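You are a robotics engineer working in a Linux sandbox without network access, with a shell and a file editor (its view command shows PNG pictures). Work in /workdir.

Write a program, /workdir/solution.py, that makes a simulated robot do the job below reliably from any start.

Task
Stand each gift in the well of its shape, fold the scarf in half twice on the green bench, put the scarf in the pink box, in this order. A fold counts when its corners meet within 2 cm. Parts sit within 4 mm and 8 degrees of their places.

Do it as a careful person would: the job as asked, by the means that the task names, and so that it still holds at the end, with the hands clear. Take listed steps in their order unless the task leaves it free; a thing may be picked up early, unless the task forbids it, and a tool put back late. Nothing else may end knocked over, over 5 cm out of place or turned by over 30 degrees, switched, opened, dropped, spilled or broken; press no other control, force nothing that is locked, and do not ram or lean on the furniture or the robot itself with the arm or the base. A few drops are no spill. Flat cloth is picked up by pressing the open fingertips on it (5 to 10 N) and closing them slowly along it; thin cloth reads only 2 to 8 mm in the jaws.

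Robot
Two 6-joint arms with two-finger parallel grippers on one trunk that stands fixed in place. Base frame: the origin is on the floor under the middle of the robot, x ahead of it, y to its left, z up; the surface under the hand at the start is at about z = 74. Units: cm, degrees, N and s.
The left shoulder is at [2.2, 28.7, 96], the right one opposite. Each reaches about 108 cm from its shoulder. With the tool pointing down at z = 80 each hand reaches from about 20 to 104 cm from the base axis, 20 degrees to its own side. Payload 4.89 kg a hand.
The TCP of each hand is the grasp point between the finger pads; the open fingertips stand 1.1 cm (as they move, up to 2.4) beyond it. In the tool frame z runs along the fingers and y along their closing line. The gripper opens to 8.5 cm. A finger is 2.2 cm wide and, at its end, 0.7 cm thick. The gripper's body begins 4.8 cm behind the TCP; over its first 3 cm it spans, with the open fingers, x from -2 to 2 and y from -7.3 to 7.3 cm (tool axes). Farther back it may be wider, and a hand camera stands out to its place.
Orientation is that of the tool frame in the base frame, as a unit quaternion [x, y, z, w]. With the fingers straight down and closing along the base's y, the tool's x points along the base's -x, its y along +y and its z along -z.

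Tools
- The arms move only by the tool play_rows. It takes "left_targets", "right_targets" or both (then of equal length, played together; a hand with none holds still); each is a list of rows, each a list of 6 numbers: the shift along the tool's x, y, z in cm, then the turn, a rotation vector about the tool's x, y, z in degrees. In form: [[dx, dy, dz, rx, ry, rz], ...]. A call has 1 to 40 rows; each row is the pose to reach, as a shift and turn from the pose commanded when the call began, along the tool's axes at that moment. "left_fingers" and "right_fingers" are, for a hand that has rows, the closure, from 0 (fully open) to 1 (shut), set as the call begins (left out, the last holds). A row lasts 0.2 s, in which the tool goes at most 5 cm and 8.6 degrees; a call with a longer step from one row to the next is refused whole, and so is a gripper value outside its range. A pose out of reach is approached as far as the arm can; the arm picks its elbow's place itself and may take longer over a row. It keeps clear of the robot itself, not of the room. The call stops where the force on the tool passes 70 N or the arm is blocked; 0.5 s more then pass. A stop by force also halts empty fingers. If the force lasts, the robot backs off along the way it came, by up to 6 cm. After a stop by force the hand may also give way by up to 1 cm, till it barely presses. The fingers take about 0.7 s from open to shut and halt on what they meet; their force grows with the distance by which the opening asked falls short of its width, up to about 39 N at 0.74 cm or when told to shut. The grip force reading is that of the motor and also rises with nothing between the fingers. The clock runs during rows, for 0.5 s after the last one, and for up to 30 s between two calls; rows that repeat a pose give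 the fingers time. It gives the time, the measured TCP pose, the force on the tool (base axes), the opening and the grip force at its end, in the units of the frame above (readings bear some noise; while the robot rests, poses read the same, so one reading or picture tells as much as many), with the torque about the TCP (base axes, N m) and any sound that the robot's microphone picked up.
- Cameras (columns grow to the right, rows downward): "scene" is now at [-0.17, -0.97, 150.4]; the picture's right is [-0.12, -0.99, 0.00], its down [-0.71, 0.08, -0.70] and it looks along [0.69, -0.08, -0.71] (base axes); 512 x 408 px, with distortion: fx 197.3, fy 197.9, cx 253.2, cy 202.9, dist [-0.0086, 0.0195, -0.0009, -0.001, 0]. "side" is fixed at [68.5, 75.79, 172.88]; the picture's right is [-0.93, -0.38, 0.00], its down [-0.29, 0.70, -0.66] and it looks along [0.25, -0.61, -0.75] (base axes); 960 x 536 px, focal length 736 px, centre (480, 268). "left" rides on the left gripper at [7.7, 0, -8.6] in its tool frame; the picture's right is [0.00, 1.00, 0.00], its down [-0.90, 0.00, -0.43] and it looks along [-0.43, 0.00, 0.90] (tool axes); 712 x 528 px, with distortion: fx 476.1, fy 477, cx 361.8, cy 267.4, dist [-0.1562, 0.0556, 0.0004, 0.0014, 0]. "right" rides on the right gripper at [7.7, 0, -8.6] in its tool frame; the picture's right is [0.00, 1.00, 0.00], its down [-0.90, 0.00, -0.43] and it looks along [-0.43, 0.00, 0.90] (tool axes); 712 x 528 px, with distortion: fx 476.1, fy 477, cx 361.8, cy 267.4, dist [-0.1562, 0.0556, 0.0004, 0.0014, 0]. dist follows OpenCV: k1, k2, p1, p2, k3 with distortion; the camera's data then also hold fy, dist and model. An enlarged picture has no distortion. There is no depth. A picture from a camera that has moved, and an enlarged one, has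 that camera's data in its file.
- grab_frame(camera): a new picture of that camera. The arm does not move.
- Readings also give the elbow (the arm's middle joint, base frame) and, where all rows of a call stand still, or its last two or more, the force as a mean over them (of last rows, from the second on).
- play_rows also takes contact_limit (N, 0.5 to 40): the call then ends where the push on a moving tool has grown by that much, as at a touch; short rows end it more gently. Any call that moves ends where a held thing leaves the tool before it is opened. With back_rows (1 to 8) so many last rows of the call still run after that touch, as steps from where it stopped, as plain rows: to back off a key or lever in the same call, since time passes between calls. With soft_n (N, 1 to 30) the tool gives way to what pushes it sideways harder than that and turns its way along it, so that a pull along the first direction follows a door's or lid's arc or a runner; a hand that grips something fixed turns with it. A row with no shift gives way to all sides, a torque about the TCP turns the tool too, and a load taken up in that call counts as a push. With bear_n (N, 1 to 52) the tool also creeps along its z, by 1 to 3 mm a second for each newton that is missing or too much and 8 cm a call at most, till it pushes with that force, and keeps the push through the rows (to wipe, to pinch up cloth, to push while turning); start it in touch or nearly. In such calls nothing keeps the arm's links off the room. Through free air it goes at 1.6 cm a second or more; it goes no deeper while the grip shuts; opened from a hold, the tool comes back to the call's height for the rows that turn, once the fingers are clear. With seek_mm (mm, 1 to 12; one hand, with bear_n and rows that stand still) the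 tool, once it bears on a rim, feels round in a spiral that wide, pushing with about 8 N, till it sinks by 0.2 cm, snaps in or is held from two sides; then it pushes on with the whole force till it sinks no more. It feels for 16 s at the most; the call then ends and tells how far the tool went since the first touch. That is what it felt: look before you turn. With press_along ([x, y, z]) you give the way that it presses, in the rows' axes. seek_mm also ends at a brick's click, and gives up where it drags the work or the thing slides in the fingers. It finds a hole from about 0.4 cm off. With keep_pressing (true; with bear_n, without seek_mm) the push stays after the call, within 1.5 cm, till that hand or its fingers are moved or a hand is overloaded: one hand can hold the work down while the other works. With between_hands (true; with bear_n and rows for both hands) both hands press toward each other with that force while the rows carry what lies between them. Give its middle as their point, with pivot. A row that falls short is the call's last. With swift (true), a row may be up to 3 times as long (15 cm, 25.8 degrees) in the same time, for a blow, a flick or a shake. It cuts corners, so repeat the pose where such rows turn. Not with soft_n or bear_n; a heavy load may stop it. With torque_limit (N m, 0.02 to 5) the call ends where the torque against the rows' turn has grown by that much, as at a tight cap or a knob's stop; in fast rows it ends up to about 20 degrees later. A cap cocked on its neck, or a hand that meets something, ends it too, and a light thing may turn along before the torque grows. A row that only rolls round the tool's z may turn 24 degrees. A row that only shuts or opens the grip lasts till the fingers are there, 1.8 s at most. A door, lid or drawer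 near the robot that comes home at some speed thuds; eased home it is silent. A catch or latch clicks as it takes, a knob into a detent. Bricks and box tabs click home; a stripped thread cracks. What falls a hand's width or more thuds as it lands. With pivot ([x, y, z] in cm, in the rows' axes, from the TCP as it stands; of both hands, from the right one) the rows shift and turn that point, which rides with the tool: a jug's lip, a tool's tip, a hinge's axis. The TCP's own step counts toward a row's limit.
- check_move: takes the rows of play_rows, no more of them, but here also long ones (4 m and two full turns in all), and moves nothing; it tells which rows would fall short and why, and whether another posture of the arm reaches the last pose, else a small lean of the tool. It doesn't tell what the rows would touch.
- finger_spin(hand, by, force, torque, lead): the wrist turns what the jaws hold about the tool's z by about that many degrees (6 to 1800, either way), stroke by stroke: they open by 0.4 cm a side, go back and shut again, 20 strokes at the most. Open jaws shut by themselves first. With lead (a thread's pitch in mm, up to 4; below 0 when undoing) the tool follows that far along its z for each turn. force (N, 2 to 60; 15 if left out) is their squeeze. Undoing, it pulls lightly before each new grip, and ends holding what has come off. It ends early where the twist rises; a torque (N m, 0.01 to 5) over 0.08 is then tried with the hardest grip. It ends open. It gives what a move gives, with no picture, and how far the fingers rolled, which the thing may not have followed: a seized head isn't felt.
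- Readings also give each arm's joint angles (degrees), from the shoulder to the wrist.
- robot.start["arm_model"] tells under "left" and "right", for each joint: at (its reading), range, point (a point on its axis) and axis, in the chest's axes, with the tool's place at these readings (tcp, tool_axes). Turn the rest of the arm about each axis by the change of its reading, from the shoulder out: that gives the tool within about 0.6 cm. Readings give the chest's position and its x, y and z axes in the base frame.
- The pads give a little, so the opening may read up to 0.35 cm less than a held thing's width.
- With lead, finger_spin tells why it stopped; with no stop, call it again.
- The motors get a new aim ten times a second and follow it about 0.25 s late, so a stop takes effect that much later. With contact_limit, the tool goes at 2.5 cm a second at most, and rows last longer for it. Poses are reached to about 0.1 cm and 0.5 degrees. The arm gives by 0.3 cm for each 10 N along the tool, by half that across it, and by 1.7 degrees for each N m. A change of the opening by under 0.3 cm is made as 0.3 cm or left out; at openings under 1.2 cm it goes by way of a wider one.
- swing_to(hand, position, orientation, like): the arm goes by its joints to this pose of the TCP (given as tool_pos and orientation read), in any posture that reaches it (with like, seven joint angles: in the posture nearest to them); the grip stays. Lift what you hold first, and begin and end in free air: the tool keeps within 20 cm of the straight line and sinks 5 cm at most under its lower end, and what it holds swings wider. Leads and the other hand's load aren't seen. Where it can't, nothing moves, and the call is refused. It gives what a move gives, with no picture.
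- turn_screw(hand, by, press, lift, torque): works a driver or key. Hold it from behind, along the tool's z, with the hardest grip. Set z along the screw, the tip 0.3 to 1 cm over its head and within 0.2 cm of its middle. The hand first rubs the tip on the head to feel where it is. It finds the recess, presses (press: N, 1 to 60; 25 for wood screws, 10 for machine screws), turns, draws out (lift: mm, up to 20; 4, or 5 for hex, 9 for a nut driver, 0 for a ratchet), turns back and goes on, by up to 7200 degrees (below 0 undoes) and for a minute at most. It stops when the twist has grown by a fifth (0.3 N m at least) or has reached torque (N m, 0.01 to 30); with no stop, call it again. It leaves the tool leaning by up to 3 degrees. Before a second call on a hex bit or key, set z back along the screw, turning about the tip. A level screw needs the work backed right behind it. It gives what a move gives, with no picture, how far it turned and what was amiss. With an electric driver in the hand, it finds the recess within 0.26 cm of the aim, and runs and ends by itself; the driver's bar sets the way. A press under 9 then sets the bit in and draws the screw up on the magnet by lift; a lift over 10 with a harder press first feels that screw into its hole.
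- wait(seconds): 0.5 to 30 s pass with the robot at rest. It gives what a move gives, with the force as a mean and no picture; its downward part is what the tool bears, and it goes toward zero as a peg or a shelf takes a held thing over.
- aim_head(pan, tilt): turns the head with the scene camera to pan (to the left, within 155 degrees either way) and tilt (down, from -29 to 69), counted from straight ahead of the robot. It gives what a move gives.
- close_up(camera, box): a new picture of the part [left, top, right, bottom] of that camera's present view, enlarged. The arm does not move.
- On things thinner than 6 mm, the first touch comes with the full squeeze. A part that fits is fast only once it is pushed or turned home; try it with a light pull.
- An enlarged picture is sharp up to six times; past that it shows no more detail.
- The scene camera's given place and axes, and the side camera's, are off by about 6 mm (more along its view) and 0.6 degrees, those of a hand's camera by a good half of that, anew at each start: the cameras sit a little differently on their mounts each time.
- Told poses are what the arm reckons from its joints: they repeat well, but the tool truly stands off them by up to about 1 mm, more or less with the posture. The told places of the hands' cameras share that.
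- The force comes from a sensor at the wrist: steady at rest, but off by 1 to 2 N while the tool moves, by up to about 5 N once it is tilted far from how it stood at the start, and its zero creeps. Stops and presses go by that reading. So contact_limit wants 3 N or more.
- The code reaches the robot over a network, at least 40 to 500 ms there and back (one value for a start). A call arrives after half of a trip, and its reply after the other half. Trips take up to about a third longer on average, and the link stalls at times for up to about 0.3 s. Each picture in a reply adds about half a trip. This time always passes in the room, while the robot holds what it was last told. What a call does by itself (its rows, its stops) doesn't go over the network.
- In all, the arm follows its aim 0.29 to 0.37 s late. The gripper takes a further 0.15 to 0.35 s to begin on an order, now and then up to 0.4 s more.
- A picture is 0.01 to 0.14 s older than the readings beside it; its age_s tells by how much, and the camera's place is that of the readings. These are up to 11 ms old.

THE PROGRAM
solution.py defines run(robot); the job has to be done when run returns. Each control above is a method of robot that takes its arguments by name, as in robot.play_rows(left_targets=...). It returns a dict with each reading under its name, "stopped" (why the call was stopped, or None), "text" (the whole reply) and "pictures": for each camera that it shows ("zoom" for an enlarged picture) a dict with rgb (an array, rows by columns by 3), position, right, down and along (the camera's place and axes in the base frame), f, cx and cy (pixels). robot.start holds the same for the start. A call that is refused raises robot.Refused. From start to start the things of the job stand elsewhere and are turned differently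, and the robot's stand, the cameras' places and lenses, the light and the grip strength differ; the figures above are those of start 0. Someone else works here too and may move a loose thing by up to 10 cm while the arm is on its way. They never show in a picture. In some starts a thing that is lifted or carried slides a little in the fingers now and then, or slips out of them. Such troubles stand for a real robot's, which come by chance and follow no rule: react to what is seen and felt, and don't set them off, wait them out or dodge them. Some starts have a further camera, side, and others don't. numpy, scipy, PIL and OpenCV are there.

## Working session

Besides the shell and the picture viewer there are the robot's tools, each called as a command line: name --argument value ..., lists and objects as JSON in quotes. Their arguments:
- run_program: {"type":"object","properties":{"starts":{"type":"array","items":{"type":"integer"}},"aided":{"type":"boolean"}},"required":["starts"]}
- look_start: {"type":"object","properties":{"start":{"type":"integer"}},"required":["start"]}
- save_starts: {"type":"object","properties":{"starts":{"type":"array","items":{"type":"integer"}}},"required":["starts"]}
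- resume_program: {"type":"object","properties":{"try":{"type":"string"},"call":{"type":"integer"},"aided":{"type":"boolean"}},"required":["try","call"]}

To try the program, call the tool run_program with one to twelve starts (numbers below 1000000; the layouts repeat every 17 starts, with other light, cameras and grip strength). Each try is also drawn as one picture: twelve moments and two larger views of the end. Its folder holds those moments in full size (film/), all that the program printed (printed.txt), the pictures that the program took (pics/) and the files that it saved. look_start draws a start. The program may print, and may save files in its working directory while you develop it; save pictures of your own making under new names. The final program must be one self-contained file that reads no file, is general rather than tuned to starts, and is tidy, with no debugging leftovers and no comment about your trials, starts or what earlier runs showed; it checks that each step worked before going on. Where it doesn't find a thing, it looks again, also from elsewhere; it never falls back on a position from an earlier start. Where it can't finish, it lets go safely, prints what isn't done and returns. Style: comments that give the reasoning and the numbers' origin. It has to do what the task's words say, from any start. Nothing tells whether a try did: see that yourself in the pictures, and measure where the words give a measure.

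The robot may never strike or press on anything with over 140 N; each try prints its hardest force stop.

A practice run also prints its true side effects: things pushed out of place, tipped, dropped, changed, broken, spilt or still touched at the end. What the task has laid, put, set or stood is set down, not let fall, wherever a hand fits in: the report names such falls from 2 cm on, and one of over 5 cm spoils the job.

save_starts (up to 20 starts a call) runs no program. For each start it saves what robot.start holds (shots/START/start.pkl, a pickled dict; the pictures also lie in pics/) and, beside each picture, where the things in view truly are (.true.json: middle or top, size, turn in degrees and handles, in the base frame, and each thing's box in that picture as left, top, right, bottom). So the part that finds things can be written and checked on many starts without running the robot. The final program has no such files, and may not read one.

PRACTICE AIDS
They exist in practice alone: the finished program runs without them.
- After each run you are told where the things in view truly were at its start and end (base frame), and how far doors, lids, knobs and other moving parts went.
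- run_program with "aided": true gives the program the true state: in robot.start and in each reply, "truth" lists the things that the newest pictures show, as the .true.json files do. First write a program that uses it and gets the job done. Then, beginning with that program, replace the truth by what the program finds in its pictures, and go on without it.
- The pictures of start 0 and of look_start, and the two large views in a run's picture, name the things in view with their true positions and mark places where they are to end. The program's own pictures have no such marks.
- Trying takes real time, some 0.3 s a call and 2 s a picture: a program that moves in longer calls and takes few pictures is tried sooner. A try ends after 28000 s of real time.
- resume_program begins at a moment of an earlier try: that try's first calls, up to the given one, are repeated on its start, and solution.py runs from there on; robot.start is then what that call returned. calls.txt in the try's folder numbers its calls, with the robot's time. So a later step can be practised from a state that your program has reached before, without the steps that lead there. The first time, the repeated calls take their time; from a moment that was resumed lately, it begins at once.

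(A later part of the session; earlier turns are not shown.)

```bash
cd /workdir; ls; ls src dev | head -100; wc -l src/*.py; cat dev/final.sh; cat dev/build.sh
```

```text
dev
log.txt
pics
runs
shots
solution.py
src
start0
v
dev:
base.py
boxtrack.py
build.sh
cl.py
corner.py
counter
data.py
drops.py
e1.py
e10.py
e11.py
e12.py
e13.py
e14.py
e2.py
e3.py
e4.py
e5.py
e6.py
e7.py
e8.py
e9.py
ends.py
f_scarf_twostage.py
final.sh
final_v1.py
final_v2.py
final_v3.py
g1.py
g10.py
g11.py
g12.py
g13.py
g14.py
g15.py
g16.py
g17.py
g18.py
g19.py
g2.py
g20.py
g21.py
g22.py
g23.py
g24.py
g25.py
g26.py
g27.py
g3.py
g4.py
g5.py
g6.py
g7.py
g8.py
g9.py
hook.py
lib.py
lu.py
m1.py
m2.py
mont.py
pm.py
q
r5005.py
refit.py
replay.py
s1.py
s2.py
s3.py
s4.py
s5.py
s6.py
s7.py
s8.py
shear.py
shear2.py
show.sh
src_before_final
src_v3
src_v4
stage.py
sum2.py
sum3.py
sum4.py
summ.py
t1.py
t10.py
t2.py
t3.py
t4.py
t5.py
t6.py
t7.py
t8.py
t9.py
v1.py
v2.py

src:
  285 src/a_core.py
   91 src/b_box.py
   75 src/c2_stray.py
  125 src/c_gifts.py
  144 src/d_station.py
  378 src/e_place.py
  353 src/f_scarf.py
   27 src/g_run.py
 1478 total
cd /workdir; cat src/a_core.py src/b_box.py src/c_gifts.py src/c2_stray.py src/d_station.py src/e_place.py src/f_scarf.py src/g_run.py | grep -vE '^\s*(note|peek)\(' > solution.py
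python3 -c "import ast;ast.parse(open('solution.py').read())"; grep -nE 'note\(|peek\(|REC|err\(|truth|open\(' solution.py; (python3 -m pyflakes solution.py 2>/dev/null); wc solution.py; md5sum solution.py; date
cd /workdir; cat src/a_core.py src/b_box.py src/c_gifts.py src/c2_stray.py src/d_station.py src/e_place.py src/f_scarf.py src/g_run.py dev/hook.py dev/$1.py > solution.py; python3 -c "import ast;ast.parse(open('solution.py').read())"; date
```

```bash
cd /workdir; cat src/e_place.py
```

```text
# ---------------------------------------------------------------- step 1: the gifts go into their wells

HAND = "right"
LEVEL_WAYS = np.array([[1.0, 0, 0], [0, 1.0, 0]])
SURE = 0.42         # edge support; from near, a gift gets 0.5 or more and any other gift's shape under 0.4
# Places to look at, in the box's frame: before it and at the wells' end first, then all round it.
LOOKOUTS = [(x, y, 0) for x, y in ((-13, 8), (-8, -30), (-17, -12), (6, -34), (-10, 34), (-10, -55), (18, -20), (14, 30))]
LEANS = (-60, 30)   # beyond these the wrist or the camera would meet the bench


class GiftPlacer:
    def __init__(self, station):
        self.station, self.arms = station, station.arms
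        self.loose = {}             # gift: where it stands on the bench
        self.fallen = {}            # gift: how it lies
        self.colours = {}           # gift: how it looks in this light
        self.seated = []

    def well(self, gift):
        return self.station.box * Pose([*WELLS[gift.name][0], WELL_FLOOR])

    def stands(self):
        return {**self.loose, **self.fallen, **{gift: self.well(gift) for gift in self.seated}}

    def obstacles(self, but):
        """Points on the box's rim and on the other gifts."""
        box = self.station.box
        points = [box.apply(along_outline(rectangle(*np.subtract(BOX_SIZE, wall)), BOX_RIM, 0.5)[0]) for wall in (0, 0.5)]
        return np.vstack(points + [pose.apply(gift.hull) for gift, pose in self.stands().items() if gift is not but])

    # ---- finding

    def sightings(self, view, around):
        """Tries each gift that is still out at each odd spot of the bench in this picture: (score, gift, pose, view)."""
        bench_tint, box = self.station.bench_tint(view), self.station.box

        def by_box(point):
            return (np.abs(box.inv().apply(point)[:2]) < np.array(BOX_SIZE) / 2 + 0.9).all()

        for spot in itertools.filterfalse(by_box, odd_spots(view, plan_grid(around + 2 * UP, (22, 32), 0.25))):
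            for gift in GIFTS:
                if gift not in self.seated and gift not in self.fallen:
                    guess = Pose(spot).at_height(box.p[2])
                    pose, support = fit_gift(view, gift, guess, 1.5 * LEVEL_WAYS, UP, gift.period / 2)
                    score = support - 0.5 * max(0, tint_error(view, gift, pose, bench_tint) - 0.1)
                    if score > SURE and not by_box(pose.p):
                        yield score, gift, pose, view

    def search(self):
        """Looks over the bench, from one place after another, till every gift is accounted for."""
        known, found = dict(self.loose), []
        for place in self.station.box.apply(LOOKOUTS):
            if len(self.stands()) == len(GIFTS):
                return
            with contextlib.suppress(Trouble):          # a place out of reach is left out
                found += self.sightings(self.station.look_at(place + [4, 0, 0], 36, 20), place)
            self.loose = dict(known)
            for _, gift, pose, view in sorted(found, key=lambda sighting: -sighting[0]):
                taken = any(np.linalg.norm(pose.p - other.p) <= 2.5 for other in self.stands().values())
                if gift not in self.loose and not taken:
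                    self.loose[gift], self.colours[gift] = pose, colours_of(view, gift, pose)
                    note("  found", gift.name, pose.p, round(_, 2), err(gift, pose))

    def locate(self, gift, near):
        """Finds a gift that has fallen or been moved, however it lies: first near this point, then round about."""
        others = np.array([pose.p for pose in self.stands().values()]).reshape(-1, 3)
        for shift in ((0, 0), (-14, 0), (0, -18), (0, 18), (12, 0)):
            point = np.array([*(near[:2] + shift), self.station.level + 2.5])
            with contextlib.suppress(Trouble):
                for _ in range(2):      # once more if it is at the edge of the pictures
                    views, looked_at = self.station.look_round(point), point
                    layer = plan_grid(np.array([*point[:2], self.station.level]), (13, 15), 0.4).reshape(-1, 3)
                    grid = np.vstack([layer + z * UP for z in np.arange(1.0, 4.5, 0.4)])
                    grid = grid[cdist(grid[:, :2], others[:, :2]).min(1, initial=np.inf) > 2.0]
                    point, score = best_blob(views, self.colours[gift], grid)
                    if np.linalg.norm(point - looked_at) < 6:
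                        break
                pose, support = fit_stray(views, gift, point)
                note("  stray", gift.name, round(float(score), 2), round(support, 2), pose.p, round(pose.tilt), err(gift, pose))
                if min(score, support) > 0.38 and score + support > 0.86:       # the gift itself gets 0.93 or more in all
                    return pose
        raise Trouble(f"the {gift.name} is lost")

    # ---- planning

    def grip_poses(self, gift, stand, width, ways, lean, spare, obstacles):
        """The hand's poses round a gift that stands there, roomiest first: (room, pose)."""
        tips = stand.p + (gift.grip_height + 1.1 * np.sin(np.radians(lean))) * UP       # a finger is 2.2 cm wide
        poses = [tips_at(tips, fingers_down(wrap(stand.yaw + way - 90, 180), lean), width) for way in ways]
        rated = [(min(hand_clearance(pose, width + spare, obstacles), 0.8), pose) for pose in poses]
        return sorted(rated, key=lambda entry: abs(wrap(entry[1].yaw - 180)) / 1000 - entry[0])

    def grips(self, gift):
        """The ways to take a gift to its well, best first: (merit, width, pose at the bench, pose at the well)."""
        obstacles, options = self.obstacles(gift), []
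        for rank, (width, ways) in enumerate(gift.grips):
            for lean in (0, 16):        # leaning, the hand reaches 4 cm farther
                room, pick = self.grip_poses(gift, self.loose[gift], width, ways, lean, 1.4, obstacles)[0]
                for room_there, put in self.grip_poses(gift, self.well(gift), width, ways, lean, 0.8, obstacles)[:3]:
                    options.append((min(room, room_there + 0.3, 0.6) - 0.35 * rank - 0.005 * lean, width, pick, put))
        return sorted(options, key=lambda option: -option[0])

    def best_grip(self, gift):
        for _, width, pick, put in self.grips(gift):
            if self.arms.reaches(HAND, [put + [2, 0, 6]]) and self.arms.reaches(HAND, [pick + [1, 0, 6]]):
                return width, pick, put
        raise Trouble(f"the {gift.name} or its well is out of reach")

    def route(self, gift, start, goal):
        """The foot's way from start to goal: as low as things allow, so that a gift that slips has not far to fall."""
        box, level = self.station.box, self.station.level
        lid = box.apply(plan_grid(BOX_RIM * UP, np.array(BOX_SIZE) / 2 - 1, 2.0).reshape(-1, 3))
        obstacles = np.vstack([self.obstacles(gift), lid])
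        shares = np.linspace(0, 1, max(3, int(np.linalg.norm(goal - start) / 1.2)))[:, None]
        routes = []
        for bulge in (0, 3, -3, 6, -6, 10, -10):
            way = start + shares * (goal - start) + bulge * np.sin(np.pi * shares) * unit(np.cross(goal - start, UP))
            # The gift and the fingers round it take up 3.8 cm to each side; 1.3 cm leaves room for a slide in the jaws.
            over = obstacles[:, 2] + 1.3 - np.maximum(cdist(way[:, :2], obstacles[:, :2]) - 3.8, 0)
            way[:, 2] = np.maximum(over.max(1), level + 1.5)
            if way[:, 0].min() > min(start[0], goal[0]) - 0.5:          # never out toward the bench's edge
                routes.append((way[:, 2].mean() + way[:, 2].max() + 0.05 * abs(bulge), way))
        return min(routes, key=lambda route: route[0])[1]

    # ---- handling

    def approach(self, gift):
        """Hovers over the gift and makes sure of its place. Returns the grip."""
        for _ in range(3):
            width, pick, _ = self.best_grip(gift)
            self.station.travel(HAND, pick.at_height(self.station.level + 10), width + 1.4)
            view, was = self.station.look(), self.loose.pop(gift)
            pose, support = fit_gift(view, gift, was, 1.5 * LEVEL_WAYS, UP, gift.period / 2)
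            note("  hover", gift.name, round(support, 2), pose.p - was.p, err(gift, pose))
            if support < SURE:
                raise Trouble(f"the {gift.name} is not where it was seen")
            self.loose[gift], self.colours[gift] = pose, colours_of(view, gift, pose)
            if np.linalg.norm(pose.p - was.p) < 0.8:
                break
        return self.best_grip(gift)

    def pick_up(self, gift, width, pick):
        """Grips the gift. Returns its pose in the hand, as the camera sees it."""
        self.arms.go({HAND: [pick.at_height(self.arms.pose(HAND).p[2])] * 2}, opening=width + 1.4)
        stand = self.loose.pop(gift)
        if self.arms.move({HAND: [pick]}, step=1, contact_limit=6):
            raise Trouble(f"the fingers met something on their way round the {gift.name}")
        self.arms.settle(HAND, pick)
        self.arms.set_jaws([HAND], width - 1.2)         # 0.74 cm short of its width gives the full grip
        view = self.station.look()
        hand = self.station.hand_in(view)
        # The jaws centre and square it better than the camera could tell; only its place along them is left to see.
        held = pick.inv() * stand
        pose, _ = fit_gift(view, gift, (hand * held).at_height(stand.p[2]), [0.8 * heading(hand.yaw)], UP, 0)
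        held = hand.inv() * pose
        note("  grip", self.arms.opening(HAND), round(_, 2), held.p, err(gift, pose))
        if not -0.4 < self.arms.opening(HAND) - width < 0.25:
            raise Trouble(f"the jaws do not read the width of the {gift.name}")
        return held

    def carry(self, gift, held, put):
        """Takes the gift to over the place where it stands when the hand is at `put`."""
        here = self.arms.pose(HAND)
        way = self.route(gift, (here * held).p, (put * held).p)
        twist = (put.r * here.r.inv()).as_rotvec()
        poses = []
        for point, share in zip(way, np.linspace(0, 1, len(way))):
            rotation = Rotation.from_rotvec(twist * share) * here.r
            poses.append(Pose(point - rotation.apply(held.p), rotation))
        self.arms.go({HAND: poses[:1] * 3 + poses + poses[-1:] * 2}, step=2)

    def slid(self, gift, held):
        """The gift's pose in the hand now; one that slides does so downward, as its weight pulls it."""
        view = self.station.look()
        hand = self.station.hand_in(view)
        pose, _ = fit_gift(view, gift, hand * held + -0.6 * UP, [0.9 * UP], UP, 0)
        drop = (hand * held).p[2] - pose.p[2]
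        note("  slid", round(drop, 2), round(_, 2), err(gift, pose))
        return hand.inv() * pose if drop > 0.2 else held

    def lower_into(self, put):
        """Lowers the gift; if it lands on the rim, 1 cm high, tries again a little to each side. Tells if it went in."""
        ahead, aside = heading(put.yaw), heading(put.yaw + 90)
        for x, y in ((0, 0), (0.13, 0), (-0.13, 0), (0, 0.12), (0, -0.12), (0.28, 0), (-0.28, 0), (0.45, 0), (-0.45, 0)):
            aim = put + (x * ahead + y * aside)
            above = aim + 1.5 * UP
            self.arms.go({HAND: [self.arms.pose(HAND).at_height(above.p[2]), above, above]}, step=1)
            self.arms.settle(HAND, above)
            stopped = self.arms.move({HAND: [aim + -0.8 * UP]}, step=0.2, contact_limit=4)
            note("  in", x, y, bool(stopped), self.arms.pose(HAND).p - put.p, self.arms.now["right_wrist_force"])
            if "left the tool" in (stopped or ""):
                raise Trouble("a gift slipped out over its well")
            if self.arms.pose(HAND).p[2] < put.p[2] + 0.4:
                return True
        return False

    def let_go(self):
        """Opens the jaws a little and draws them straight up."""
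        self.arms.set_jaws([HAND], min(self.arms.opening(HAND) + 0.8, FULL_OPENING))
        here = self.arms.pose(HAND)
        top = here.at_height(max(here.p[2], self.station.level + 10.5))
        self.arms.move({HAND: [here + 1.5 * UP, top, top, top]}, step=2)

    def set_down(self):
        """Lowers whatever the jaws still hold till it rests on something, and lets go."""
        if self.arms.grips_gift(HAND):
            self.arms.move({HAND: [self.arms.pose(HAND).at_height(self.station.level + 1)]}, step=0.4, contact_limit=4)
        self.let_go()

    def shows_in_well(self, view, gift):
        """A quick check from above. On the rim it would stand 1 cm higher, to the slanting camera a shift of 0.5 cm."""
        well = self.well(gift)
        pose, support = fit_gift(view, gift.in_well(), well, LEVEL_WAYS, UP, 20 if gift.period else 0)
        note("  sits", gift.name, round(support, 2), pose.p - well.p, round(pose.yaw - well.yaw, 1), err(gift, pose))
        return support > SURE and np.linalg.norm(pose.p - well.p) < 0.32

    def sits_in_well(self, views, gift):
        """The check from several sides: a perched gift fits 0.3 cm higher or more, an empty well's rim 0.5 cm lower."""
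        shifts, part = cube(0.6, 9), gift.in_well()
        support = np.mean([edge_support(view, *part.edges(self.well(gift), view), shifts, 0.1) for view in views], 0)
        note("  final", gift.name, round(support.max(), 2), shifts[support.argmax()])
        return support.max() > SURE and np.linalg.norm(shifts[support.argmax()] + 0.08 * UP) < 0.33

    def place(self, gift):
        width, pick, put = self.approach(gift)
        note(gift.name, "t", self.arms.now["clock"], width, round(wrap(pick.yaw - 180)), round(wrap(put.yaw - 180)))
        held = self.pick_up(gift, width, pick)
        well, yaw = self.well(gift), (put * held).yaw
        well = Pose(well.p, turn("z", yaw - (wrap(yaw - well.yaw, gift.period) if gift.period else 0)))
        self.carry(gift, held, well * held.inv())
        held = self.slid(gift, held)
        if not self.lower_into(well * held.inv()):
            self.carry(gift, held, self.arms.pose(HAND) + (self.free_spots(gift)[0] - (self.arms.pose(HAND) * held).p))
            raise Trouble(f"the {gift.name} did not go into its well")
        self.let_go()
        if not self.shows_in_well(self.station.look(), gift):
            raise Trouble(f"the {gift.name} does not sit in its well")
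        self.seated.append(gift)

    # ---- when a gift has fallen

    def free_spots(self, gift):
        """Places on the bench 8 cm from the box, before it and at the wells' end; the roomiest first."""
        box = self.station.box
        spots = along_outline(rectangle(*np.add(BOX_SIZE, 16)), 0, 3)[0]
        spots = box.apply(spots[(spots[:, 0] < 0) & (spots[:, 1] < 8)])
        room = cdist(spots[:, :2], self.obstacles(gift)[:, :2]).min(1)
        return spots[np.argsort(np.linalg.norm(spots - box.apply([-20, -26, 0]), axis=1) / 30 - np.minimum(room, 8))]

    def regrips(self, gift, pose):
        """The ways to take a gift that lies so and to turn it toward upright, by leaning the hand one way, then the other.

        Each is (merit, width, the hand's pose, its lean for setting the gift down).
        """
        axis, middle, obstacles = pose.r.apply(UP), pose.apply(gift.middle), self.obstacles(gift)
        for yaw, lean in itertools.product(range(-90, 91, 15), range(LEANS[0], LEANS[1] + 1, 15)):
            closing, rotation = heading(yaw + 90), fingers_down(yaw, lean)
            width, askew = np.ptp(pose.apply(gift.hull) @ closing), abs(axis @ closing)
            tips = rotation.apply([[x, y * (width / 2 + 1.1), 0] for x in (-1.1, 1.1) for y in (-1, 1)])
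            depths = [middle + depth * rotation.apply(UP) for depth in (0.9, 0.6, 0.3, 0.0, -0.3)]
            depths = [point for point in depths if ((point + tips)[:, 2] > self.station.ground(point + tips) + 0.2).all()]
            if 0.35 < askew < 0.94 or not depths:       # the jaws square it only from within 20 degrees
                continue
            pick = tips_at(depths[0], rotation, width)
            merit = (4 * min(hand_clearance(pick, width + 1.4, obstacles), 0.4) - abs(lean) / 300
                     - min(abs(width - size) for size, _ in gift.grips) * (askew < 0.5) - 0.05 * width)
            if askew > 0.5:             # held by its ends it can only be taken to where there is more room
                yield merit - 1.3, width, pick, lean
                continue
            tilt = np.degrees(np.arctan2(-axis @ heading(yaw), axis[2]))
            for rest, loss in ((0, 0), (90, 1), (-90, 1)):
                needed = lean + wrap(rest - tilt)
                if abs(needed - np.clip(needed, *LEANS)) < 8:       # it rights itself from so much
                    yield merit - loss - askew - abs(needed) / 300, width, pick, np.clip(needed, *LEANS)

    def plan_turn(self, gift, pose):
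        """The best regrip that the arm can reach, with the hand's pose for setting the gift down on a free spot."""
        obstacles, spots, high = self.obstacles(gift), self.free_spots(gift), self.station.level + 12.5
        for _, width, pick, lean in sorted(self.regrips(gift, pose), key=lambda regrip: -regrip[0])[:40]:
            if not self.arms.reaches(HAND, [pick.at_height(high), pick]):
                continue
            held, puts = pick.inv() * pose, []
            for (rank, spot), yaw in itertools.product(enumerate(spots[:8]), range(-90, 91, 45)):
                turned = Pose(r=fingers_down(yaw, lean)) * held
                under = [*turned.apply(gift.middle)[:2], turned.apply(gift.hull)[:, 2].min()]
                put = Pose(spot - under, fingers_down(yaw, lean))
                if hand_clearance(put, width + 0.8, obstacles) > 0.8:
                    # One that is left lying had best point its top at the robot: so it cannot roll to the bench's edge.
                    puts.append((turned.r.apply(UP)[0] + abs(yaw) / 500 + rank / 20, put))
            for _, put in sorted(puts, key=lambda entry: entry[0])[:10]:
                if self.arms.reaches(HAND, [pick.at_height(high), put.at_height(high), put]):
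                    note("  turn", round(width, 1), round(wrap(pick.yaw - 180)), round(180 - pick.tilt), "->", put.p, round(wrap(put.yaw - 180)), round(lean))
                    return width, pick, put, high
        raise Trouble(f"the fallen {gift.name} cannot be reached")

    def turn_up(self, gift, pose):
        """Takes the gift to a free spot of the bench, turning it on the way. Returns that spot."""
        width, pick, put, high = self.plan_turn(gift, pose)
        self.station.travel(HAND, pick.at_height(high), min(width + 1.4, FULL_OPENING))
        self.arms.go({HAND: [pick + 4 * UP] * 2}, step=2)
        self.arms.move({HAND: [pick] * 2}, step=0.5, contact_limit=5)
        if self.arms.pose(HAND).p[2] > pick.p[2] + 0.8:
            raise Trouble(f"the fingers met something on their way round the {gift.name}")
        self.arms.set_jaws([HAND], 0.6)
        note("  regrip", self.arms.opening(HAND), self.arms.pose(HAND).p - pick.p)
        if not self.arms.grips_gift(HAND):
            raise Trouble(f"the jaws missed the {gift.name}")
        self.arms.go({HAND: [pick.at_height(high)] * 3 + [put.at_height(high)] * 2 + [put + 1.5 * UP] * 2}, step=2.5)
        self.arms.move({HAND: [put + -1.0 * UP]}, step=0.3, contact_limit=4)
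        self.let_go()
        return put.p

    def recover(self, gift, near):
        """Finds the gift again and stands it on the bench; one that is upside down takes two turns."""
        for _ in range(6):
            self.fallen.pop(gift, None)
            pose = self.locate(gift, near)
            foot, level = pose.apply(gift.middle) - gift.middle, self.station.level
            on_bench = self.station.ground(pose.apply(gift.hull)).max() == level
            at_well = np.linalg.norm(foot - self.well(gift).p) < 0.7
            if at_well and self.sits_in_well(self.station.look_round(foot + UP), gift):
                self.seated.append(gift)
                return
            if pose.tilt < 12 and on_bench and foot[2] < level + 1:
                self.loose[gift] = Pose(foot, turn("z", pose.yaw)).at_height(level)
                return
            self.fallen[gift], near = pose, foot
            if on_bench and self.loose:         # there is more room for turning it once the others are gone
                return
            try:
                near = self.turn_up(gift, pose)
            except Trouble as trouble:
                note("TROUBLE", trouble)
                report(trouble)
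                near = self.arms.pose(HAND).p if self.arms.asked[HAND] < 1 else near
                self.set_down()
        raise Trouble(f"the {gift.name} could not be stood up again")

    # ---- the whole step

    def place_all(self):
        for _ in range(len(GIFTS) + 8):
            self.search()
            if self.loose:
                # The list's order puts the tall ones last; one that is hemmed in waits till its neighbours are gone.
                gift = max(filter(self.loose.get, GIFTS), key=lambda gift: min(self.grips(gift)[0][0], 0.4))
                try:
                    self.place(gift)
                    continue
                except Trouble as trouble:
                    note("TROUBLE", trouble)
                    report(trouble)
                    near = self.loose.pop(gift, self.arms.pose(HAND)).p
                    self.set_down()
                    self.station.follow_box()
            elif self.fallen:
                gift, pose = self.fallen.popitem()
                near = pose.p
            else:
                return
            try:
                self.recover(gift, near)
            except Trouble as trouble:          # a later round may yet find it, or have room for it
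                note("TROUBLE", trouble)
                report(trouble)

    def run(self):
        self.place_all()
        views = self.station.fit_box(self.station.box)
        for gift in [gift for gift in self.seated if not self.sits_in_well(views, gift)]:
            self.seated.remove(gift)
            self.fallen[gift] = self.well(gift)
        self.place_all()
        note("END", self.arms.now["clock"])
        if len(self.seated) < len(GIFTS):
            raise Trouble("not in its well: " + ", ".join(gift.name for gift in GIFTS if gift not in self.seated))
```

```bash
cd /workdir; cat src/a_core.py
```

```text
"""Stands the seven gifts in their wells, folds the scarf in half twice and lays it in the pink box.

The box is found by matching a drawing of it. Its wells then calibrate the right hand's camera, which measures all else.
Each gift is known by its outline and tint, and is looked at again before the grip, in the jaws and in its well; one that
has been moved or has fallen is found anew and stood up. The scarf is slid till a hem stands out over the bench's edge,
taken there by its two faces and laid over; its outline is measured after every step.

Lengths are in cm, angles in degrees and forces in N, in the robot's base frame unless a section says otherwise.
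"""
import contextlib
import copy
import itertools
from typing import NamedTuple

import cv2
import numpy as np
from scipy.optimize import least_squares
from scipy.spatial import cKDTree
from scipy.spatial.distance import cdist
from scipy.spatial.transform import Rotation
from scipy.stats import theilslopes

UP = np.array([0.0, 0.0, 1.0])
SIDE = {"left": 1, "right": -1}
FULL_OPENING = 8.5
CAMERA = np.array([7.7, 0.0, -8.6])     # in the tool's frame


class Trouble(Exception):
    """A step did not work out."""


def report(trouble):
    print(f"Trying again, as {trouble}.")


def turn(axis, angle):
    return Rotation.from_euler(axis, angle, degrees=True)


def heading(angle):
    return turn("z", angle).apply([1.0, 0.0, 0.0])


def wrap(angle, period=360.0):
    return (angle + period / 2) % period - period / 2


class Pose:
    """A place and an orientation; a * b is b, given in a's axes, in the frame that holds a."""

    def __init__(self, p=(0, 0, 0), r=None):
        self.p = np.array(p, float)
        self.r = Rotation.identity() if r is None else r

    def __mul__(self, other):
        return Pose(self.apply(other.p), self.r * other.r)

    def __add__(self, shift):
        return Pose(self.p + shift, self.r)

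    def apply(self, points):
        return self.p + self.r.apply(points)

    def inv(self):
        return Pose(-self.r.inv().apply(self.p), self.r.inv())

    def at_height(self, z):
        return Pose([self.p[0], self.p[1], z], self.r)

    @property
    def yaw(self):
        x = self.r.apply([1, 0, 0])
        return np.degrees(np.arctan2(x[1], x[0]))

    @property
    def tilt(self):
        return np.degrees(np.arccos(np.clip(self.r.apply(UP)[2], -1, 1)))


# ---------------------------------------------------------------- the hands

def fingers_down(yaw=0.0, lean=0.0):
    """At yaw 0 the jaws close along y and the camera is on the robot's side; lean tips the fingers away from it."""
    return turn("z", yaw) * turn("y", -lean) * Rotation.from_quat([0, 1, 0, 0])


def tip_length(opening):
    """How far the fingertips stand beyond the TCP; measured by touching the bench at these openings."""
    return np.interp(opening, [0, 1.7, 3.0, 4.3, 6.4, 8.5], [2.44, 2.42, 2.37, 2.22, 1.8, 1.1])


def tips_at(point, rotation, opening=0.0):
    """The TCP pose that puts the middle between the fingertips at this point."""
    return Pose(np.asarray(point, float) - rotation.apply(UP) * tip_length(opening), rotation)


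def camera_at(point, yaw=0.0, slant=0.0):
    """The TCP pose that puts the hand's camera at this point, looking `slant` ahead of straight down."""
    rotation = fingers_down(yaw, slant - 25.5)      # on its mount the camera slants by 25.5 degrees
    return Pose(np.asarray(point, float) - rotation.apply(CAMERA), rotation)


class Arms:
    """Moves the hands along straight lines between poses and keeps the newest readings."""

    def __init__(self, robot):
        self.robot = robot
        self.now = robot.start
        self.asked = {hand: FULL_OPENING for hand in SIDE}

    def pose(self, hand):
        return Pose(self.now[hand + "_tool_pos"], Rotation.from_quat(self.now[hand + "_orientation"]))

    def opening(self, hand):
        return self.now[hand + "_grip_width"]

    def grips_gift(self, hand):
        return self.opening(hand) > max(self.asked[hand], 1.0) + 0.4

    def steps(self, hand, poses):
        back = self.pose(hand).inv()
        steps = [back * pose for pose in poses]
        return [[float(v) for v in (*s.p, *s.r.as_rotvec(degrees=True))] for s in steps]

    def move(self, paths, step=4.5, swing=8.0, opening=None, **options):
        """Takes each hand through its list of poses, at `step` cm and `swing` degrees a row at most.

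        A pose given twice is a short halt, which keeps the lagging arm from cutting that corner.
        Returns why the move was stopped, or None.
        """
        def length(leg):        # in rows
            return max(np.linalg.norm(leg.p) / step, np.degrees(leg.r.magnitude()) / swing)

        last, rows = {hand: self.pose(hand) for hand in paths}, []
        for goals in zip(*paths.values()):
            legs = {hand: last[hand].inv() * goal for hand, goal in zip(paths, goals)}
            count = max(1, int(np.ceil(max(map(length, legs.values())))))
            rows += [{hand: last[hand] * Pose(leg.p * share, Rotation.from_rotvec(leg.r.as_rotvec() * share))
                      for hand, leg in legs.items()} for share in np.arange(1, count + 1) / count]
            last = rows[-1]
        if opening is not None:
            self.asked.update(dict.fromkeys(paths, opening))
            options.update({hand + "_fingers": float(np.clip(1 - opening / FULL_OPENING, 0, 1)) for hand in paths})
        while rows:
            batch, rows = rows[:40], rows[40:]          # a call's limit
            targets = {hand + "_targets": self.steps(hand, [row[hand] for row in batch]) for hand in paths}
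            self.now = self.robot.play_rows(**targets, **options)
            if "left the tool" in (self.now["stopped"] or "") and all(self.opening(hand) > 7 for hand in paths):
                # Wide open jaws have lost nothing: they came off the cloth they pressed. On from the nearest row.
                gaps = [sum(length(self.pose(hand).inv() * pose) for hand, pose in row.items()) for row in batch]
                rows = batch[np.argmin(gaps):] + rows
            elif self.now["stopped"]:
                return self.now["stopped"]
        return None

    def go(self, paths, **options):
        """A move through free air: nothing may stop it, and it has to arrive."""
        stopped = self.move(paths, **options)
        if stopped:
            raise Trouble("a move was stopped: " + stopped)
        for hand, path in paths.items():
            if np.linalg.norm(self.pose(hand).p - path[-1].p) > 2.0:
                raise Trouble(f"the {hand} hand did not get to {np.round(path[-1].p)}")

    def settle(self, hand, goal):
        """Poses are reached to 1 mm but told to 0.1 mm, so what is left over can be taken out."""
        for _ in range(3):
            left_over = self.pose(hand).inv() * goal
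            if np.linalg.norm(left_over.p) < 0.035 and np.degrees(left_over.r.magnitude()) < 0.5:
                return
            self.go({hand: [goal, goal]})

    def set_jaws(self, hands, opening):
        self.move({hand: [self.pose(hand)] for hand in hands}, opening=opening)

    def touch(self, hand, depth):
        """Goes down slowly by `depth` at most, till the tool meets something."""
        if not self.move({hand: [self.pose(hand) + -depth * UP]}, step=0.3, contact_limit=3.5):
            raise Trouble(f"the {hand} hand met no surface")

    def reaches(self, hand, poses):
        answer = self.robot.check_move(**{hand + "_targets": self.steps(hand, poses)})
        return "every row is in reach" in answer["text"]


# ---------------------------------------------------------------- pictures

class View:
    """A picture with its camera. `mount` is how the camera sits off its told place: shift and turn in its own axes."""

    def __init__(self, picture, mount=np.zeros(6)):
        self.picture = picture
        told = np.array([picture["right"], picture["down"], picture["along"]], float)
        self.origin = np.array(picture["position"], float) + mount[:3] @ told
        self.axes = Rotation.from_rotvec(mount[3:], degrees=True).as_matrix() @ told
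        self.focal = np.array([picture["f"], picture.get("fy") or picture["f"]])
        self.centre = np.array([picture["cx"], picture["cy"]])
        self.lens = np.zeros(5) if picture.get("dist") is None else np.array(picture["dist"], float)
        self.size = np.array(picture["rgb"].shape[1::-1])
        self.told = Pose(picture["position"], Rotation.from_matrix(told.T))
        self._tones = None

    @property
    def tones(self):
        """Log colours: in them shade, exposure and a colour cast are mere offsets."""
        if self._tones is None:
            self._tones = np.log(cv2.GaussianBlur(self.picture["rgb"].astype(np.float32), (0, 0), 0.8) + 8)
        return self._tones

    def project(self, points):
        local = (np.asarray(points) - self.origin) @ self.axes.T
        x, y = np.moveaxis(np.clip(local[..., :2] / np.maximum(local[..., 2:], 0.1), -3, 3), -1, 0)
        k1, k2, p1, p2, k3 = self.lens
        rr = x * x + y * y
        scale = 1 + rr * (k1 + rr * (k2 + rr * k3))
        bent = [x * scale + 2 * p1 * x * y + p2 * (rr + 2 * x * x), y * scale + p1 * (rr + 2 * y * y) + 2 * p2 * x * y]
        return self.centre + self.focal * np.stack(bent, -1)

    def shows(self, pixels, margin=3):
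        return ((pixels > margin) & (pixels < self.size - 1 - margin)).all(-1)


def sample(image, pixels):
    """The image's values at these (column, row) places, in an array of their shape."""
    flat = pixels.reshape(-1, 2).astype(np.float32)
    count, width = len(flat), 1024                              # remap wants a 2-D list of places
    grid = np.resize(flat, (-(-count // width), width, 2))
    values = cv2.remap(image, grid, None, cv2.INTER_LINEAR, borderMode=cv2.BORDER_REPLICATE)
    return values.reshape((-1,) + image.shape[2:])[:count].reshape(pixels.shape[:-1] + image.shape[2:])


def plan_grid(centre, half, pitch):
    """Points of a level plane round `centre`: x grows with the row, y with the column."""
    xs, ys = (np.arange(-round(h / pitch), round(h / pitch) + 1) * pitch for h in half)
    return np.stack(np.meshgrid(xs, ys, [0.0], indexing="ij"), -1)[:, :, 0] + centre


def unit(vectors):
    return vectors / np.maximum(np.linalg.norm(vectors, axis=-1, keepdims=True), 1e-9)


def edge_normals(view, points, along):
    """Pixels of points on edges that run `along`, and the unit normals to these edges in the picture."""
    pixels = view.project(points)
    tangent = unit(view.project(points + 0.01 * along) - pixels)
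    return pixels, tangent[..., ::-1] * [1, -1]


def strongest_step(view, pixels, normals, reach, strength):
    """Looks `reach` pixels either way along each normal for the strongest step in tone.

    Returns where it is, to a fraction of a pixel, and how strong; `strength` rates the changes in tone.
    """
    offsets = np.arange(-reach - 1.5, reach + 1.6, 0.5)
    tones = sample(view.tones, pixels[:, None] + normals[:, None] * offsets[:, None])
    steps = strength(tones[:, 4:] - tones[:, :-4])
    best, each = steps[:, 1:-1].argmax(1) + 1, np.arange(len(pixels))
    before, peak, after = steps[each, best - 1], steps[each, best], steps[each, best + 1]
    offset = offsets[best + 2] + 0.25 * np.clip((before - after) / np.minimum(before - 2 * peak + after, -1e-6), -1, 1)
    return pixels + normals * offset[:, None], peak * view.shows(pixels, reach + 2)


# ---------------------------------------------------------------- shapes

def rectangle(x, y, bevel=0.0):
    """Outlines run anticlockwise, seen from above."""
    half = np.array([[x / 2, y / 2 - bevel], [x / 2 - bevel, y / 2], [bevel - x / 2, y / 2], [-x / 2, y / 2 - bevel]])
    corners = np.vstack([half, -half])
    return corners if bevel else corners[::2]


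def oval(x, y, sides=16):
    angles = np.arange(sides) * 2 * np.pi / sides
    return np.c_[-np.sin(angles) * x / 2, np.cos(angles) * y / 2]


def along_outline(outline, z, pitch):
    """Points about `pitch` apart on a level outline, and its direction at each."""
    points, directions = [], []
    for a, b in zip(outline, np.roll(outline, -1, 0)):
        count = max(1, int(np.linalg.norm(b - a) / pitch))
        points += [[*(a + (b - a) * share), z] for share in (np.arange(count) + 0.5) / count]
        directions += [[*unit(b - a), 0.0]] * count
    return np.array(points), np.array(directions)
```

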